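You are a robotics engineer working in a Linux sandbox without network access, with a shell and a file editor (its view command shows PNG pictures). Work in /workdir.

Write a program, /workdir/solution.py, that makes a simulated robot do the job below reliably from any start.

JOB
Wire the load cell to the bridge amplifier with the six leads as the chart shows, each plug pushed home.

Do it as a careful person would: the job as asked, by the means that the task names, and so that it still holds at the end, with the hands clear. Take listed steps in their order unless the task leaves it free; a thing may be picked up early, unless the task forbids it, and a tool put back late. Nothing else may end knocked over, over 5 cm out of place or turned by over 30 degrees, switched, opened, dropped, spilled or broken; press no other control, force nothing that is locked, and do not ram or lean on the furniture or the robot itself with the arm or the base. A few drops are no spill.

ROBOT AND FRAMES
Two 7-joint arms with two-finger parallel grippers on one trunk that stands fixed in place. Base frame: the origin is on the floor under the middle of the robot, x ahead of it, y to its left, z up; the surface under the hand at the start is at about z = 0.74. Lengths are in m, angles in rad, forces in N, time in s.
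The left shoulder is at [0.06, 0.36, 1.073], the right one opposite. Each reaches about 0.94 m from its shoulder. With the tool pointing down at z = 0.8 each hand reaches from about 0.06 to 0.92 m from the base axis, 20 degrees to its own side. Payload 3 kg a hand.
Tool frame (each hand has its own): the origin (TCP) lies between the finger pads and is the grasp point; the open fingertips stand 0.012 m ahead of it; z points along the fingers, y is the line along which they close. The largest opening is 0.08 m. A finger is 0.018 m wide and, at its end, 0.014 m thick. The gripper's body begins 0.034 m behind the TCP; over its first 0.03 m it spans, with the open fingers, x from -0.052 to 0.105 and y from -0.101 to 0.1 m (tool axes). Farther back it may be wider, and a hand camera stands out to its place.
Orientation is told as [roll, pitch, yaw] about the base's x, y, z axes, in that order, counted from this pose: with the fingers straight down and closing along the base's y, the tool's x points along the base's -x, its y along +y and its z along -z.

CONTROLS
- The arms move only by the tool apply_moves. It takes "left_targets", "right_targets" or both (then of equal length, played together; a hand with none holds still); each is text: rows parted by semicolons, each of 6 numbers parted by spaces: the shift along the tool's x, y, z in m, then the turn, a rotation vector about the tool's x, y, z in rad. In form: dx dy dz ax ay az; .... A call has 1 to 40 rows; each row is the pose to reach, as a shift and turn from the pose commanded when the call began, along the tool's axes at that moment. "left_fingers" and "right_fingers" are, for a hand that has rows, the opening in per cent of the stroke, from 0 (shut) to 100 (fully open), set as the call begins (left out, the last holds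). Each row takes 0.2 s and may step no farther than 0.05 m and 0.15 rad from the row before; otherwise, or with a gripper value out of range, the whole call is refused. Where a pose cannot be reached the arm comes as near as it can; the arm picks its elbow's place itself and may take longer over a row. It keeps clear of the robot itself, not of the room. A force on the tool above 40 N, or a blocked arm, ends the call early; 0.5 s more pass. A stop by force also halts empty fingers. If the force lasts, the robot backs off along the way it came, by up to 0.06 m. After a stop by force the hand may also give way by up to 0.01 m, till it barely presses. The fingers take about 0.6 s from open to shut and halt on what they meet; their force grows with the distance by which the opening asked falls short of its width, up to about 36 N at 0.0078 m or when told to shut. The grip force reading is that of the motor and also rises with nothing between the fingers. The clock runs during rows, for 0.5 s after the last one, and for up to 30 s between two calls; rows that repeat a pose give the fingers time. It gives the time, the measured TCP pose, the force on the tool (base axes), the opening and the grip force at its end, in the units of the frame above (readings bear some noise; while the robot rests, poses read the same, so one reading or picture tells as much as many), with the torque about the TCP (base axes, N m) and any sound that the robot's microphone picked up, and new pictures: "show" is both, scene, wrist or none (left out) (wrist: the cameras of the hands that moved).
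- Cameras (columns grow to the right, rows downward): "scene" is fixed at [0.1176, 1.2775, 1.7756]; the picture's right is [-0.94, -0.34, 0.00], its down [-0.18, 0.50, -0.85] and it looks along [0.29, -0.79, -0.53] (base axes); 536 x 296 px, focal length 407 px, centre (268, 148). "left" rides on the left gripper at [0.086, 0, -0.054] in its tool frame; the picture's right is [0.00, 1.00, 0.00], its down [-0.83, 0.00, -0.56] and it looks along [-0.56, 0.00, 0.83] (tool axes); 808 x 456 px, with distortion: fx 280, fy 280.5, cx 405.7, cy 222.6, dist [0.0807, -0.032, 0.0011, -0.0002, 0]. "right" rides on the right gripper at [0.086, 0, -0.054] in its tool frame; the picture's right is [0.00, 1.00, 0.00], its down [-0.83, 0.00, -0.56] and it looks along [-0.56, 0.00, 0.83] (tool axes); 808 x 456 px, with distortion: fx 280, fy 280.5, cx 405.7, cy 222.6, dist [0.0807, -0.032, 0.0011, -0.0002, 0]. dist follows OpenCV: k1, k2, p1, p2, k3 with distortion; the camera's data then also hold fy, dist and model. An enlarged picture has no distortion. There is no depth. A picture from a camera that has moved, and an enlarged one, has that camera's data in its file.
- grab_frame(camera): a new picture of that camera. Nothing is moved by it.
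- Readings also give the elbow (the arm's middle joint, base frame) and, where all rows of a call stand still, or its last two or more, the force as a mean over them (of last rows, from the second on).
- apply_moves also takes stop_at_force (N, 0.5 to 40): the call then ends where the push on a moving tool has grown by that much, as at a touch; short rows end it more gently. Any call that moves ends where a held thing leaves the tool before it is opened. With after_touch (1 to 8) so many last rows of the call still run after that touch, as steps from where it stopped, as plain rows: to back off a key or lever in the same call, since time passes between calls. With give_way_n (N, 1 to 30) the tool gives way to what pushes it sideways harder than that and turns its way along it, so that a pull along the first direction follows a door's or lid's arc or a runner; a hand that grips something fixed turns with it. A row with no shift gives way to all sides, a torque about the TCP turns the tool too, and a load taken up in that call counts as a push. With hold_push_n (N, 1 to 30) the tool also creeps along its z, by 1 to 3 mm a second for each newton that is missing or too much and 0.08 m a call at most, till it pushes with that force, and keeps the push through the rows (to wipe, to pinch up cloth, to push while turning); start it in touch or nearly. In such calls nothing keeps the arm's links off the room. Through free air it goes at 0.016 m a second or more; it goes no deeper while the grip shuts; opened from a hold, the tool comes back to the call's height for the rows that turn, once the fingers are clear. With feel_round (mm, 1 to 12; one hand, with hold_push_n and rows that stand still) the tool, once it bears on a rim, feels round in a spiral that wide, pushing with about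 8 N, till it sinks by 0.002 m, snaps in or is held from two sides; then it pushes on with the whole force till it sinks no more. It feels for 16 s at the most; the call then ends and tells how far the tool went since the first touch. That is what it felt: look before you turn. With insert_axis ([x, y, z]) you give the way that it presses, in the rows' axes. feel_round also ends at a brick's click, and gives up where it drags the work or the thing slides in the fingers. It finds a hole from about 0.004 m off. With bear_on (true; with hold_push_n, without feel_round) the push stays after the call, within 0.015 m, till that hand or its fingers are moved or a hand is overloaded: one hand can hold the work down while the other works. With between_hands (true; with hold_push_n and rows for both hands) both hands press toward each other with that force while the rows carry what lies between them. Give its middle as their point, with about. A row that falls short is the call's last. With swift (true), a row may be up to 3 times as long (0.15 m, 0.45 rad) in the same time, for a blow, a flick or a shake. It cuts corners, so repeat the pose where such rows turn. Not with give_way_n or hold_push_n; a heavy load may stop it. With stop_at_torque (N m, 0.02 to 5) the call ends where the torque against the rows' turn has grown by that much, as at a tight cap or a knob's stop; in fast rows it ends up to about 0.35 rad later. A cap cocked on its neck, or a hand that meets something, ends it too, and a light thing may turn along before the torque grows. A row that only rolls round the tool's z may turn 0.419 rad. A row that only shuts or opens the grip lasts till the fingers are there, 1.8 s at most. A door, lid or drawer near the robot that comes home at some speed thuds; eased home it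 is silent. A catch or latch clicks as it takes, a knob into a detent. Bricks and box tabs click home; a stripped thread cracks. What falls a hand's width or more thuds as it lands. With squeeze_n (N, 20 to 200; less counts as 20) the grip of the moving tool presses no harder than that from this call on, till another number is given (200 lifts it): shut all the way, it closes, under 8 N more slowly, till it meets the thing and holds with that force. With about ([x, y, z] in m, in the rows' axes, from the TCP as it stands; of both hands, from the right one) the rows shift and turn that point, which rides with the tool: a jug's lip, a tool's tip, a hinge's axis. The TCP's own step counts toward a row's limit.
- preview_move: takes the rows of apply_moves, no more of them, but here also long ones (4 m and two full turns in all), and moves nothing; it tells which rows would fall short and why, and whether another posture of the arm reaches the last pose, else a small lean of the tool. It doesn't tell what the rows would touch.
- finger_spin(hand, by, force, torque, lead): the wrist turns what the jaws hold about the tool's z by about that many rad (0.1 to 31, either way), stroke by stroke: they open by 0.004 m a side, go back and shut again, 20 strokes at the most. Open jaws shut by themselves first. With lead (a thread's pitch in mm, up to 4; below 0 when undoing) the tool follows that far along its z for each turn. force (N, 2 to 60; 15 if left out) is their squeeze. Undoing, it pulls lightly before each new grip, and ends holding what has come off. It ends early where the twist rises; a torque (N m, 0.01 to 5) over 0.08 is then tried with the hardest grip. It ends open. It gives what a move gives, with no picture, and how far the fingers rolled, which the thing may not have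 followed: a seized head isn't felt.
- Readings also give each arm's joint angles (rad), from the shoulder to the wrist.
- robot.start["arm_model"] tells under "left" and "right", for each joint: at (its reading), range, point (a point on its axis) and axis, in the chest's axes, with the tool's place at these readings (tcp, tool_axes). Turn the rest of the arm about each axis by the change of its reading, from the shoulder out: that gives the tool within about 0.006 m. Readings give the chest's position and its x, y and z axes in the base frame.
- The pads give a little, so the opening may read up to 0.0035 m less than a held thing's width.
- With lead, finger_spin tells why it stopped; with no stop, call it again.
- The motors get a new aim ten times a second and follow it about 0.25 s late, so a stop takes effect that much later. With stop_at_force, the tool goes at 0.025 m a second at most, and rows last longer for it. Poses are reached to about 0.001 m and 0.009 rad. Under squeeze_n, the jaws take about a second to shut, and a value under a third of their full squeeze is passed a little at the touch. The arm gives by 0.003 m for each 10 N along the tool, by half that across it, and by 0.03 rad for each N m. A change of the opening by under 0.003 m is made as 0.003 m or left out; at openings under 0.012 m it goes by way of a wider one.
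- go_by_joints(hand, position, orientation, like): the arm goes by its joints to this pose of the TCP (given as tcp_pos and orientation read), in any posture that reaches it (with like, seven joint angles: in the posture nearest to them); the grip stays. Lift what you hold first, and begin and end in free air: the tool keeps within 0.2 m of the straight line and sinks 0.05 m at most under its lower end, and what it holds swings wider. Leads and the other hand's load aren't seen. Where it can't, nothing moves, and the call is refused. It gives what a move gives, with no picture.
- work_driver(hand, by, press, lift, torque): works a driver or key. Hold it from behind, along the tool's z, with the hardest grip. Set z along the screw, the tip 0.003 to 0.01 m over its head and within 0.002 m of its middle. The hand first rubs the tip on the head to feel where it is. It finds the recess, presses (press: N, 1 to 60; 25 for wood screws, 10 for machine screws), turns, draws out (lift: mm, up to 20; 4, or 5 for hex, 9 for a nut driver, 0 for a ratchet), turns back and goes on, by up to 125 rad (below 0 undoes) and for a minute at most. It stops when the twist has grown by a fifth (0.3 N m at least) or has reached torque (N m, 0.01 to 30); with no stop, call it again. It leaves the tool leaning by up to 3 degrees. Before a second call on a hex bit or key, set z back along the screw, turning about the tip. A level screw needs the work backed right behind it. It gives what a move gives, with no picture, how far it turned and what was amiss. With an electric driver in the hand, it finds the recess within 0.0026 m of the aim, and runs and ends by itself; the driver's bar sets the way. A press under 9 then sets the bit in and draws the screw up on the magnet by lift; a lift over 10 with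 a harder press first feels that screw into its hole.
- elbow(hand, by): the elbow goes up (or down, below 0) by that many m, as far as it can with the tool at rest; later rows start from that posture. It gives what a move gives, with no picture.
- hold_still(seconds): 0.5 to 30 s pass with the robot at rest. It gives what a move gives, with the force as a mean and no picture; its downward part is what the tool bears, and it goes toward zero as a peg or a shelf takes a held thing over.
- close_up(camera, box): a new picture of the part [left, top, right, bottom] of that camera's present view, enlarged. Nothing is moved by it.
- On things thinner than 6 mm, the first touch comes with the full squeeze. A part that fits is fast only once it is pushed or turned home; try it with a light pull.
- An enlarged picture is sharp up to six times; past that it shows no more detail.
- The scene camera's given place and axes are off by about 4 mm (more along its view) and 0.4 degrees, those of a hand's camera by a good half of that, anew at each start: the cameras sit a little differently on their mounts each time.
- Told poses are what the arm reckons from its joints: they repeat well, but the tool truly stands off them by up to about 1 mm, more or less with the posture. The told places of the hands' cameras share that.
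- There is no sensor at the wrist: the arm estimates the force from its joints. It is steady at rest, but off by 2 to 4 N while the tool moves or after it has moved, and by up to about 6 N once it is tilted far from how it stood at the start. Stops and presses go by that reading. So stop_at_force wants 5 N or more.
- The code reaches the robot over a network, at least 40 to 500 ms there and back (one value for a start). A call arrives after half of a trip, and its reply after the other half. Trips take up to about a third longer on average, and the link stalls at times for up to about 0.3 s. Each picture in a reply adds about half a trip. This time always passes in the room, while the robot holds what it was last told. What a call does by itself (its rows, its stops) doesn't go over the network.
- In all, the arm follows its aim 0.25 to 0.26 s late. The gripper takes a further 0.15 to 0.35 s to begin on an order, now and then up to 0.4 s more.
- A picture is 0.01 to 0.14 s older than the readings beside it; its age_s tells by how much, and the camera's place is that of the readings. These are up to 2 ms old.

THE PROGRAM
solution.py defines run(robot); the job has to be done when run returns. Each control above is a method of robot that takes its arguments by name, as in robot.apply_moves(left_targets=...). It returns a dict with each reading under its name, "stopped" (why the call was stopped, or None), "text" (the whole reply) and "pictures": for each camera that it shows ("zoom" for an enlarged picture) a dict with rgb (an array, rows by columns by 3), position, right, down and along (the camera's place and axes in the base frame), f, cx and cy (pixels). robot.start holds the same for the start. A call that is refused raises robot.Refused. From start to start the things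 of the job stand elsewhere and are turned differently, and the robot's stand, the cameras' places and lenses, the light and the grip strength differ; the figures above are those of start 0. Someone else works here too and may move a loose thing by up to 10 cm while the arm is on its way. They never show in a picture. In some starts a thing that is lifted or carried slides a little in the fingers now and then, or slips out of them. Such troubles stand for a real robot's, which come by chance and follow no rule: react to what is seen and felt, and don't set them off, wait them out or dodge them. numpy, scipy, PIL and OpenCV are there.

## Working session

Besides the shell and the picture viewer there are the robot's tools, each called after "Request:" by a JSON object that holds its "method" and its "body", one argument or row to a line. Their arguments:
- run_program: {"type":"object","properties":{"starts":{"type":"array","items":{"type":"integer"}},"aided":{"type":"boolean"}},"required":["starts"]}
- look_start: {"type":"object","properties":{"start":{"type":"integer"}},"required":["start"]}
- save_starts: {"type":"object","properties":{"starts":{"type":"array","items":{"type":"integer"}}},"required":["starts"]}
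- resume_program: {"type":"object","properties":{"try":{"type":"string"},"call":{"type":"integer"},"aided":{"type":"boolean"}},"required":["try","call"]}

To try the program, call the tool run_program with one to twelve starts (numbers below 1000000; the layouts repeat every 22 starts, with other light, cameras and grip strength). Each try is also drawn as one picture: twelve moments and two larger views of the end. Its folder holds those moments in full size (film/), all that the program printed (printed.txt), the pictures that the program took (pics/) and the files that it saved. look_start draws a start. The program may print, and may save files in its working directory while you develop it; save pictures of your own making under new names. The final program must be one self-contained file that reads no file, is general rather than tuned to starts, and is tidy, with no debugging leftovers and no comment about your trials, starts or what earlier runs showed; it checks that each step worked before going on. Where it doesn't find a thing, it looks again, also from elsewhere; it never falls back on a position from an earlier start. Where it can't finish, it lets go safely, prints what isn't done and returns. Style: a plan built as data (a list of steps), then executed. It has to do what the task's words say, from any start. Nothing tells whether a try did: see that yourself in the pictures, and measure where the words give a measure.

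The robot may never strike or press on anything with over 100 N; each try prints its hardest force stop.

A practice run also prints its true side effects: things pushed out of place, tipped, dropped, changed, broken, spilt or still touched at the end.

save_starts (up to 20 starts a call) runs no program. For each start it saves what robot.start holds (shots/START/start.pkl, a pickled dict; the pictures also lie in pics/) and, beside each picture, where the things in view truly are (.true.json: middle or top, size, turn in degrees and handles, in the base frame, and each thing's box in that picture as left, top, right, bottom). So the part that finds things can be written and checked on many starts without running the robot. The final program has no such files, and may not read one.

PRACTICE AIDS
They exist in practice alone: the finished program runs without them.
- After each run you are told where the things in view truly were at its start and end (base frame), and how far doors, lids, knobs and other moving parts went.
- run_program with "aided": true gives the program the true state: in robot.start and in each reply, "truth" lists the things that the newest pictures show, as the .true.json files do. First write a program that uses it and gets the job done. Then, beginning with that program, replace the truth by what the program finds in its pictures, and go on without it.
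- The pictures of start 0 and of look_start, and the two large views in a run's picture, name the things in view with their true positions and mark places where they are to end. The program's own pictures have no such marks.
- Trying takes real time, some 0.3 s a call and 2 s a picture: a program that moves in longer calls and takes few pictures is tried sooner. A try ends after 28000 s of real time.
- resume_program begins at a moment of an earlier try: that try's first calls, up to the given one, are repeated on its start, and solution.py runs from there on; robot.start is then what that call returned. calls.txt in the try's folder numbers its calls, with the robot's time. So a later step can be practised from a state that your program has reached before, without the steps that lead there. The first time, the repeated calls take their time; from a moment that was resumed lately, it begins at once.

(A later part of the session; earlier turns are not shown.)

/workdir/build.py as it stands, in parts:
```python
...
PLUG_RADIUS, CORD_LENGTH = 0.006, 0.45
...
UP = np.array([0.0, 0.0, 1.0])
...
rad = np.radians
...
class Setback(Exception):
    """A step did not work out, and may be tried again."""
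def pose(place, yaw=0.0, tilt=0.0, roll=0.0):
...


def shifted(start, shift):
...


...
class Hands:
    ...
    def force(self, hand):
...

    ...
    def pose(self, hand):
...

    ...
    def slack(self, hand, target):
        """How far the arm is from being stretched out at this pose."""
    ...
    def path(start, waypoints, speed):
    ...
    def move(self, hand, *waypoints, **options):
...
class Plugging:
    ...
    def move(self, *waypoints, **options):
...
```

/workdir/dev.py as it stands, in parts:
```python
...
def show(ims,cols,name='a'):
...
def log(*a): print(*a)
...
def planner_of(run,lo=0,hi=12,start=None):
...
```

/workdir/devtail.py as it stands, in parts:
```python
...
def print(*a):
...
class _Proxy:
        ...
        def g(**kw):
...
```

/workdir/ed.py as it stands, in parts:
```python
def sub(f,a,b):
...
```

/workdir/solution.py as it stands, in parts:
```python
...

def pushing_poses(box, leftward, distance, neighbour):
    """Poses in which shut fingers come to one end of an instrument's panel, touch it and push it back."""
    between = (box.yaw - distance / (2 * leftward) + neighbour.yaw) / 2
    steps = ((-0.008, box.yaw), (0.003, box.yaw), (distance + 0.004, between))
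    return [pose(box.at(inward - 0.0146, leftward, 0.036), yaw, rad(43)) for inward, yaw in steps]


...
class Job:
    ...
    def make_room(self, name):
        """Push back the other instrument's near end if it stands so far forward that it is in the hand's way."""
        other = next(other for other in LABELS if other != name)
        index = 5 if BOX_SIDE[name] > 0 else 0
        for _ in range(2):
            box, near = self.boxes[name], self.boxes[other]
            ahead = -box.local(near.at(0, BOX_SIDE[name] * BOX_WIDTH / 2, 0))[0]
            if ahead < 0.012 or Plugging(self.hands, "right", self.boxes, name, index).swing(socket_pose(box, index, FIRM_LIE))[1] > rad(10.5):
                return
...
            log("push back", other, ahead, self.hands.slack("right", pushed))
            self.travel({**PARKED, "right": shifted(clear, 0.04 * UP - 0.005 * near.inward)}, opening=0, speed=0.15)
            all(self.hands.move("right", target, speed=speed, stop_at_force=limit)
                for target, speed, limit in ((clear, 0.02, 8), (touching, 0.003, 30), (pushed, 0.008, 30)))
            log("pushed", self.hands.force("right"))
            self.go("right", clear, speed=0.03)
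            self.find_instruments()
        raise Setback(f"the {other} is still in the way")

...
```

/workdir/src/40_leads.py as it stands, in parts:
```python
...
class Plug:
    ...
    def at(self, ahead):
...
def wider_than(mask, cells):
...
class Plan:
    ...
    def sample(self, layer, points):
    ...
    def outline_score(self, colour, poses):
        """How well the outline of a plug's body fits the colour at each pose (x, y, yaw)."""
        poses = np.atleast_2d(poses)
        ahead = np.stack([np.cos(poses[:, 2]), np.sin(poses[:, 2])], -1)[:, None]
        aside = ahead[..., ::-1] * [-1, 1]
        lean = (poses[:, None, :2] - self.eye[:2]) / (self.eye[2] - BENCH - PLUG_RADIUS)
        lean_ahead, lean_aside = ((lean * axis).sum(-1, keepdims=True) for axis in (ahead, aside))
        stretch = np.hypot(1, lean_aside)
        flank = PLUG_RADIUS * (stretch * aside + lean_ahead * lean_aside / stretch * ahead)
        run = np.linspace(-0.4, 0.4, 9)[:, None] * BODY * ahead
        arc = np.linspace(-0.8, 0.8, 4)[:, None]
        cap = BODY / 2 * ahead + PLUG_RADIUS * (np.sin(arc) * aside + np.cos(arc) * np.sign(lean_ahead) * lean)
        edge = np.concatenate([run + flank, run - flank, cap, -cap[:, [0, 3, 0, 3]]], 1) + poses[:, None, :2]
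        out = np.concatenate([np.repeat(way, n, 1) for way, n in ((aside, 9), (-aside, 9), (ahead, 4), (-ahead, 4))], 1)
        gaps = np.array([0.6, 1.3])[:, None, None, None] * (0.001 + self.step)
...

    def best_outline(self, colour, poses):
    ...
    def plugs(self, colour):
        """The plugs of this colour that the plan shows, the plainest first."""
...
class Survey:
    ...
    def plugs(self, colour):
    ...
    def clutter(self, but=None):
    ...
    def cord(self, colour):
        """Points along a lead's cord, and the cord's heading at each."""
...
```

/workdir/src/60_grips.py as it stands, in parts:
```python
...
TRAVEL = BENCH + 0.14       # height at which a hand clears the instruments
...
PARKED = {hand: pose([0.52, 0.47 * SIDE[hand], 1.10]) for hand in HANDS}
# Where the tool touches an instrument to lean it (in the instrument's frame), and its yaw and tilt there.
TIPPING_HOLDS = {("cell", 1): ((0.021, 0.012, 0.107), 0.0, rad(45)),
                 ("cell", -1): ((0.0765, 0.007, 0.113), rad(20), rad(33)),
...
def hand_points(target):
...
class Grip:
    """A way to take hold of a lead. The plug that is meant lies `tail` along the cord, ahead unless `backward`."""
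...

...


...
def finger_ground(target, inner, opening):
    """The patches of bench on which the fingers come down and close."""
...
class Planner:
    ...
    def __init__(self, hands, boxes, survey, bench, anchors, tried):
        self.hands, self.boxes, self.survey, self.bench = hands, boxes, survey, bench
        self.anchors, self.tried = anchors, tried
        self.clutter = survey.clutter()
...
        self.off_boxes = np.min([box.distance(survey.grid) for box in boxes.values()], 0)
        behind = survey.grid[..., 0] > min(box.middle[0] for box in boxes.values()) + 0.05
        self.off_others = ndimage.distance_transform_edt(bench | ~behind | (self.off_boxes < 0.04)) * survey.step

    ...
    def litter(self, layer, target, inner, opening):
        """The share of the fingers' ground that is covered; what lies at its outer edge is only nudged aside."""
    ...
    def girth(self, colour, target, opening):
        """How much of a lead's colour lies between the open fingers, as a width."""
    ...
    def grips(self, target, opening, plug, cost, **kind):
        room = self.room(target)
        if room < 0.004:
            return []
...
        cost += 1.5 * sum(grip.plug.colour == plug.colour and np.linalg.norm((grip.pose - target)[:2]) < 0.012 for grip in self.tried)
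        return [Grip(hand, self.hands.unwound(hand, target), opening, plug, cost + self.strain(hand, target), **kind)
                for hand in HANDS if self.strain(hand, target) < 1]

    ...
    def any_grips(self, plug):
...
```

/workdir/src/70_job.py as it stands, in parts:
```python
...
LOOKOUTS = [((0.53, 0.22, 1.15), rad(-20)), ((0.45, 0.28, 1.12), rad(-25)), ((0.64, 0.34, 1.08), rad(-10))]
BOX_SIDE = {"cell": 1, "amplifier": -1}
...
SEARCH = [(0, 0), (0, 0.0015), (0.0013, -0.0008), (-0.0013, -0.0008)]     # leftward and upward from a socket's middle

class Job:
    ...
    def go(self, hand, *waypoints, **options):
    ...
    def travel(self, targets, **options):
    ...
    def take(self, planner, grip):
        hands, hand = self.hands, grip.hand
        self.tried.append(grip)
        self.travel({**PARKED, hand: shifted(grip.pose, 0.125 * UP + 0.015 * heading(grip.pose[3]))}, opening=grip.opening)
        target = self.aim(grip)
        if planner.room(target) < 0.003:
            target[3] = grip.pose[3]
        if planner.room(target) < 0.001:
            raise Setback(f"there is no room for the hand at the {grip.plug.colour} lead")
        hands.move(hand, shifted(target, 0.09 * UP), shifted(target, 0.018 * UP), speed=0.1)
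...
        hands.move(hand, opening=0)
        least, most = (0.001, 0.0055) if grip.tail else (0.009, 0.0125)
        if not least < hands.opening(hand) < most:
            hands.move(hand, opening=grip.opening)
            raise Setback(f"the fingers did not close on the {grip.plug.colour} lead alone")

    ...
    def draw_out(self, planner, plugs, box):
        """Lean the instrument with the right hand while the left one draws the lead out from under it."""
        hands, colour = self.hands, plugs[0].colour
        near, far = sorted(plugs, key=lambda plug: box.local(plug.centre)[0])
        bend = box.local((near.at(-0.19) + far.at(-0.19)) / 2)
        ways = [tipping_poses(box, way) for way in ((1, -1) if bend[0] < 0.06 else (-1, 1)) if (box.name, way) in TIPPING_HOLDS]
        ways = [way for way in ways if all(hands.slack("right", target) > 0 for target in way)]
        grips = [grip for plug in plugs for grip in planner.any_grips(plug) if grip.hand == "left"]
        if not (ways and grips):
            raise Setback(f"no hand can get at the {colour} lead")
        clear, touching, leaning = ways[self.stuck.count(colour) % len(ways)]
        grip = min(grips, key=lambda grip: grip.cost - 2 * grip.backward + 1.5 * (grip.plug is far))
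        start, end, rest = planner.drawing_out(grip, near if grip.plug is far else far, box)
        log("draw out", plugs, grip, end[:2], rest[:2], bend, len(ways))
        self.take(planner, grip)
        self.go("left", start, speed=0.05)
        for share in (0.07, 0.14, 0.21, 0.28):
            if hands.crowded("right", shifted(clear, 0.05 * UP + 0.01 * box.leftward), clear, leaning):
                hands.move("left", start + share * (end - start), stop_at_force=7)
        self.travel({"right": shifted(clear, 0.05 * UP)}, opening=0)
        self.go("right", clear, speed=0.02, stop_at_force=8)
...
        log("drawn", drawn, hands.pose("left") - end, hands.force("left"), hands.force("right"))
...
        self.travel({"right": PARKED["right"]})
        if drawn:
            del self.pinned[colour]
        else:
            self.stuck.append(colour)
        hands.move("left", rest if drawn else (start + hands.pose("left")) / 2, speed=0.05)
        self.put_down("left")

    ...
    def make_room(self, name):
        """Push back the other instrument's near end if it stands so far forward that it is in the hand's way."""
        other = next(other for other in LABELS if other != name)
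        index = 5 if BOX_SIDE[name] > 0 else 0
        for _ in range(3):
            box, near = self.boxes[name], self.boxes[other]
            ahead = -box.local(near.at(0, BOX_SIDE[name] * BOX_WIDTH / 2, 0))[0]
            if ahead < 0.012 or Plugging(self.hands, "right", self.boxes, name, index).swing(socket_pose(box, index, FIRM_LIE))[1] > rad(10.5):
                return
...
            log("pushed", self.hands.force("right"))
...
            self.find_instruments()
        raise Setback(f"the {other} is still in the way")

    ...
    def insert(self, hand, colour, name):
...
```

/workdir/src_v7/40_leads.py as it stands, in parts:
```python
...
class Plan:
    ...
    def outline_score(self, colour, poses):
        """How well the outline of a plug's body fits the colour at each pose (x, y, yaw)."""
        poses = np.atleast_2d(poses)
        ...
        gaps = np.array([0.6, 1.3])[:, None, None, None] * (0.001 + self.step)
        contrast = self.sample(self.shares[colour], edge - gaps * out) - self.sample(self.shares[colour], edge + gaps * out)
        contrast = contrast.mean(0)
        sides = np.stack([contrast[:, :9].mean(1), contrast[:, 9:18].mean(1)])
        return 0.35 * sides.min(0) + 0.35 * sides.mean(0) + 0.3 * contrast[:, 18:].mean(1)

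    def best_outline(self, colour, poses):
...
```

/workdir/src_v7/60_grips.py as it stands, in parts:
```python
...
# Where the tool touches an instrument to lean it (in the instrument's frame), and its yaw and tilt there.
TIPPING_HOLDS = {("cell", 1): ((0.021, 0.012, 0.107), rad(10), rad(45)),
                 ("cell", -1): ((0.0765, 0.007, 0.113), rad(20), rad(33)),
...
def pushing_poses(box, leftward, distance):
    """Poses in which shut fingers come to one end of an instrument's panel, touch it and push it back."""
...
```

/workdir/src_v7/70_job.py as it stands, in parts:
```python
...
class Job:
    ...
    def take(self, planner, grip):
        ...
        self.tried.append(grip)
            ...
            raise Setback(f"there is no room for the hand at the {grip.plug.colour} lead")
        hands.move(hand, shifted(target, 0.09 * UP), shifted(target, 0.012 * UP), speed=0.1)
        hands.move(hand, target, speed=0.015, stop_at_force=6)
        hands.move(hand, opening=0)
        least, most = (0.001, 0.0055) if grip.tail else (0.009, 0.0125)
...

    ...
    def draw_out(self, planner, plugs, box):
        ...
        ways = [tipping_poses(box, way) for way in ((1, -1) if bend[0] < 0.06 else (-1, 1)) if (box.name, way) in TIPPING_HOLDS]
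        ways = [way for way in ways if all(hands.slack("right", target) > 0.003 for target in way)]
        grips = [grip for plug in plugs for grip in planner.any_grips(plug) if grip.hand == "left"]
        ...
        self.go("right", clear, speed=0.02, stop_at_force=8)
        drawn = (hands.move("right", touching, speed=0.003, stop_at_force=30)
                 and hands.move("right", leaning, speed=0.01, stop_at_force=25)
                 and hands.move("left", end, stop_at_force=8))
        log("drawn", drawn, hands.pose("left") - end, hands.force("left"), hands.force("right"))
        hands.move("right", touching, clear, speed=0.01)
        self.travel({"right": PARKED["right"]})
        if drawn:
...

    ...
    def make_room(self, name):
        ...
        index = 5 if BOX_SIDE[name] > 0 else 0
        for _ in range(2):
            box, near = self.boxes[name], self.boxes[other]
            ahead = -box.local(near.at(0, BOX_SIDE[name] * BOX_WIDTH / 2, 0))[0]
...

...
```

View /workdir/view/a.png

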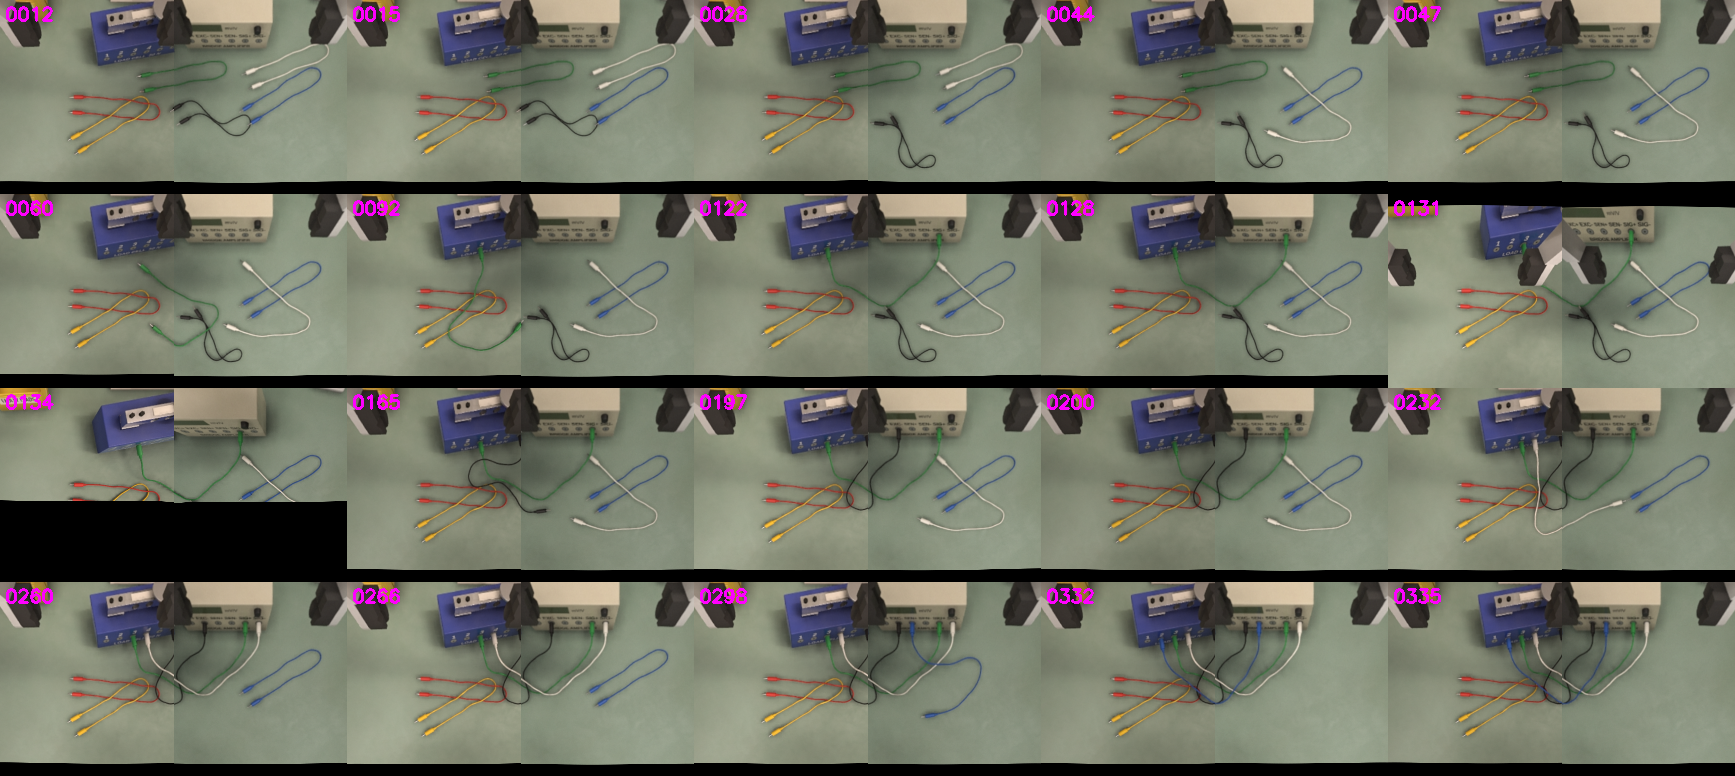

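```bash
cd /workdir; cat > /tmp/e11.py <<'E'
import sys;sys.path.insert(0,'/workdir')
from ed import sub
# pushing and tipping
sub('src/60_grips.py','''def pushing_poses(box, leftward, distance, neighbour):
    """Poses in which shut fingers come to one end of an instrument's panel, touch it and push it back."""
    between = (box.yaw - distance / (2 * leftward) + neighbour.yaw) / 2
    steps = ((-0.008, box.yaw), (0.003, box.yaw), (distance + 0.004, between))
    return [pose(box.at(inward - 0.0146, leftward, 0.036), yaw, rad(43)) for inward, yaw in steps]
''','''def pushing_pose(box, leftward, distance):
    """The pose in which shut fingers, flat on a panel, have pushed one end of the instrument back this far."""
    return pose(box.at(distance - 0.0106, leftward, 0.038), box.yaw - max(distance, 0) / (2 * leftward), rad(41))
''')
sub('src/60_grips.py','((0.021, 0.012, 0.107), rad(10), rad(45))','((0.021, 0.012, 0.107), 0.0, rad(45))')
sub('src/70_job.py','''            clear, touching, pushed = pushing_poses(near, BOX_SIDE[name] * 0.1, ahead - 0.004, box)
            log("push back", other, ahead, self.hands.slack("right", pushed))
            self.travel({**PARKED, "right": shifted(clear, 0.04 * UP - 0.005 * near.inward)}, opening=0, speed=0.15)
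            all(self.hands.move("right", target, speed=speed, stop_at_force=limit)
                for target, speed, limit in ((clear, 0.02, 8), (touching, 0.003, 30), (pushed, 0.008, 30)))
            log("pushed", self.hands.force("right"))
            self.go("right", clear, speed=0.03)
''','''            before, clear, *stroke = (pushing_pose(near, BOX_SIDE[name] * 0.1, distance)
                                      for distance in (-0.03, -0.009, *np.arange(0, ahead - 0.003, 0.2 * CREEP)))
            stroke = [target for target in stroke if box.distance(hand_points(target)).min() > 0.001] or [clear]
            log("push back", other, ahead, len(stroke) * 0.2 * CREEP)
            self.travel({**PARKED, "right": shifted(before, (TRAVEL - before[2]) * UP)}, opening=0)
            self.go("right", before, clear, stop_at_force=8)
            self.hands.move("right", stroke[0], stroke[-1], speed=CREEP, stop_at_force=30)
            log("pushed", self.hands.force("right"))
            self.hands.move("right", shifted(self.hands.pose("right"), -0.007 * near.inward), speed=2 * CREEP)
            self.go("right", before, speed=0.05)
''')
sub('src/70_job.py','''        for _ in range(2):
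            box, near =''','''        for _ in range(3):
            box, near =''')
sub('src/70_job.py','''BOX_SIDE = {"cell": 1, "amplifier": -1}
''','''BOX_SIDE = {"cell": 1, "amplifier": -1}
CREEP = 0.003       # speed of fingertips that bear on an instrument
''')
sub('src/70_job.py','''        drawn = (hands.move("right", touching, speed=0.003, stop_at_force=30)
                 and hands.move("right", leaning, speed=0.01, stop_at_force=25)
                 and hands.move("left", end, stop_at_force=8))
''','''        any(hands.move("right", *route, speed=CREEP, stop_at_force=30) for route in ([touching, leaning], [leaning]))
        drawn = hands.move("left", end, stop_at_force=8)
''')
sub('src/70_job.py','''        hands.move("right", touching, clear, speed=0.01)
''','''        any(hands.move("right", *route, speed=CREEP) for route in ([touching, clear], [clear], [clear]))
        self.go("right", shifted(clear, 0.03 * UP), speed=0.01)
''')
sub('src/70_job.py','hands.slack("right", target) > 0.003','hands.slack("right", target) > 0')
# twins
sub('src/40_leads.py','''        contrast = self.sample(self.shares[colour], edge - gaps * out) - self.sample(self.shares[colour], edge + gaps * out)
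        contrast = contrast.mean(0)
        sides = np.stack([contrast[:, :9].mean(1), contrast[:, 9:18].mean(1)])
        return 0.35 * sides.min(0) + 0.35 * sides.mean(0) + 0.3 * contrast[:, 18:].mean(1)
''','''        inside, outside, beyond = (self.sample(self.shares[colour], edge + way * out).mean(0)
                                   for way in (-gaps, gaps, gaps + 2.5 * PLUG_RADIUS))
        sides, past_twin = ((inside - other)[:, :18].reshape(-1, 2, 9).mean(2) for other in (outside, beyond))
        ends = (inside - outside)[:, 18:].mean(1)
        weaker = np.maximum(sides.min(1), 0.8 * np.minimum(past_twin.min(1), ends))    # the other plug may lie alongside
        return 0.525 * weaker + 0.175 * sides.max(1) + 0.3 * ends
''')
sub('src/60_grips.py','''        self.clutter = survey.clutter()
''','''        self.clutter = survey.clutter()
        self.bodies = wider_than(self.clutter > 0.55, 5)
''')
sub('src/60_grips.py','''        cost += 100 * max(0.012 - room, 0)
''','''        cost += 100 * max(0.012 - room, 0) + 4 * (self.litter(self.bodies, target, opening / 2 + 0.002, opening) > 0)
''')
sub('src/70_job.py','''        hands.move(hand, target, speed=0.015, stop_at_force=6)
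''','''        hands.move(hand, target, speed=0.012, stop_at_force=6)
        if hands.pose(hand)[2] > target[2] + 0.006:
            raise Setback(f"the fingers did not get down to the {grip.plug.colour} lead")
''')
sub('src/70_job.py','shifted(target, 0.09 * UP), shifted(target, 0.012 * UP), speed=0.1)','shifted(target, 0.09 * UP), shifted(target, 0.018 * UP), speed=0.1)')
E
python /tmp/e11.py; cat > /tmp/tw.py <<'E'
import sys;sys.path.insert(0,'/workdir')
from dev import *
Grip.__repr__=lambda g:f"<{g.hand} {g.pose[0]:.3f},{g.pose[1]:.3f} {np.degrees(g.pose[3]):.0f}d/{np.degrees(g.pose[4]):.0f} cost {g.cost:.2f} tail {g.tail:.2f} {'back' if g.backward else ''}>"
ims=[]
for run,n,c in [('054_start120',396,'yellow'),('054_start120',467,'yellow'),('054_start120',127,'black'),('051_start26',343,'red')]:
    pl,ps=planner_of(run,n,n+1,start=int(run[9:])%22)
    pg=pl.survey.plugs(c);print(pg)
    gs=sorted([g for p in pg[:2] if p.score>.33 for g in pl.any_grips(p)],key=lambda g:g.cost);print(*gs[:4],sep='\n')
    pts,yaws=pl.survey.cord(c);print(np.percentile([pl.girth(c,pose(p,y),0.016) for p,y in zip(pts,yaws)],[5,10,15,30,50,70,90])*1000)
    m=pts.mean(0);X,Y=np.meshgrid(m[0]+np.arange(0.15,-0.15,-0.0007),m[1]+np.arange(0.15,-0.15,-0.0007),indexing='ij');G=np.stack([X,Y,X*0+0.746],-1)
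    im=ps[int(m[1]<0)].sample(G).copy();im[pl.survey.sample(pl.bodies,G)>0.5]*=np.array([1,0.6,1],'f4')
    px=lambda p:(int((m[1]+0.15-p[1])/0.0007),int((m[0]+0.15-p[0])/0.0007))
    for p in pg[:2]: cv2.arrowedLine(im,px(p.at(-.015)),px(p.at(.03)),(0,0,255),1)
    for p in finger_ground(gs[0].pose,gs[0].opening/2,gs[0].opening).reshape(-1,3): cv2.circle(im,px(p),0,(255,255,255))
    ims.append(im)
show(ims,4)
E
python /tmp/tw.py
```

```text
[<yellow 0.462,0.139 -60d s0.40>, <yellow 0.492,0.088 -71d s0.33>, <yellow 0.528,0.022 128d s0.28>]
<left 0.457,0.147 -60d/30 cost 2.92 tail 0.00 >
<left 0.457,0.147 -80d/30 cost 3.24 tail 0.00 >
<right 0.462,0.139 120d/0 cost 3.54 tail 0.00 back>
<right 0.462,0.139 120d/25 cost 3.54 tail 0.00 back>
[ 3.0675  3.3728  3.4804  4.2537  5.8755  7.2767 13.7871]
[<yellow 0.425,-0.014 -111d s0.68>, <yellow 0.402,0.004 -142d s0.66>, <yellow 0.455,0.065 -108d s0.36>, <yellow 0.436,0.034 -119d s0.31>, <yellow 0.495,0.127 -136d s0.28>]
<left 0.448,0.047 -124d/10 cost 4.31 tail 0.06 >
<right 0.448,0.047 56d/10 cost 4.31 tail 0.06 back>
<left 0.448,0.047 -124d/10 cost 4.32 tail 0.06 >
<right 0.448,0.047 56d/10 cost 4.32 tail 0.06 back>
[2.8301 2.8915 2.934  3.951  5.367  6.1257 9.3321]
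[<black 0.537,-0.037 80d s0.66>, <black 0.542,-0.070 34d s0.41>, <black 0.490,-0.101 -173d s0.36>, <black 0.410,-0.137 -93d s0.30>, <black 0.420,-0.152 -72d s0.28>]
<right 0.535,-0.046 100d/30 cost 0.74 tail 0.00 >
<right 0.535,-0.046 80d/30 cost 0.76 tail 0.00 >
<left 0.537,-0.037 -100d/0 cost 1.00 tail 0.00 back>
<left 0.537,-0.037 -100d/25 cost 1.00 tail 0.00 back>
[1.6826 1.7695 1.8619 2.2182 2.6197 3.7488 6.3354]
[<red 0.616,0.184 73d s0.58>]
<right 0.614,0.176 53d/30 cost 3.47 tail 0.00 >
<left 0.614,0.176 53d/30 cost 3.50 tail 0.00 >
<left 0.605,0.143 -113d/10 cost 4.22 tail 0.04 back>
<left 0.657,0.174 4d/10 cost 4.22 tail 0.04 back>
[2.9563 3.0129 3.0351 3.1233 3.2889 3.4033 7.694 ]
```

View /workdir/view/a.png

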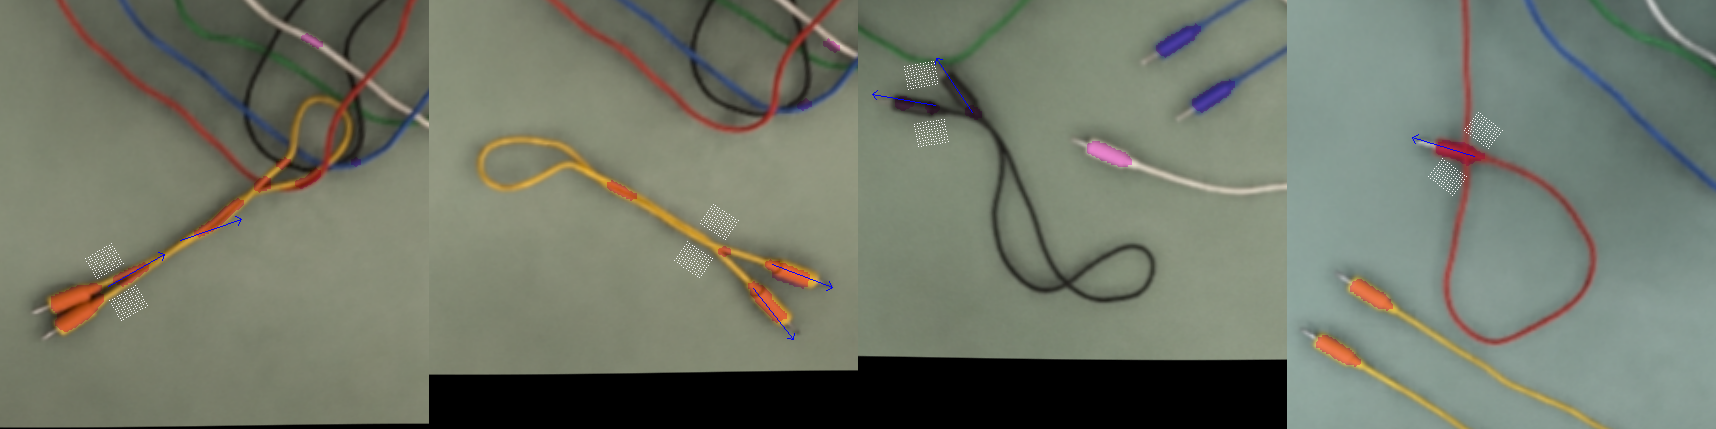

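```bash
cd /workdir && ls && wc -l src/*
```

```text
__pycache__
aimerr.py
bt.py
build.py
dev.py
devres.py
devtail.py
ed.py
final.py
firsts.py
follow.py
held_data.py
hlist.py
hside.py
hv2.py
hview.py
jt.py
kin.py
land.py
lib0.py
lim.py
mk.sh
mont.py
ov.py
ov2.py
ov3.py
pics
pushes.py
q6fit.py
runs
sheet.py
shots
solution.py
src
src_v1
src_v2
src_v3
src_v4
src_v5
src_v6
src_v7
start0
sv
t_brace.py
t_case.py
t_exp.py
t_feed.py
t_free.py
t_law.py
t_pull.py
t_push.py
t_roll.py
tgap.py
tw.py
util.py
vac.py
view
   52 src/10_head.py
   92 src/20_picture.py
  150 src/30_box.py
  182 src/40_leads.py
  152 src/50_hands.py
  274 src/60_grips.py
   68 src/65_held.py
  120 src/68_plugging.py
  465 src/70_job.py
 1555 total
```

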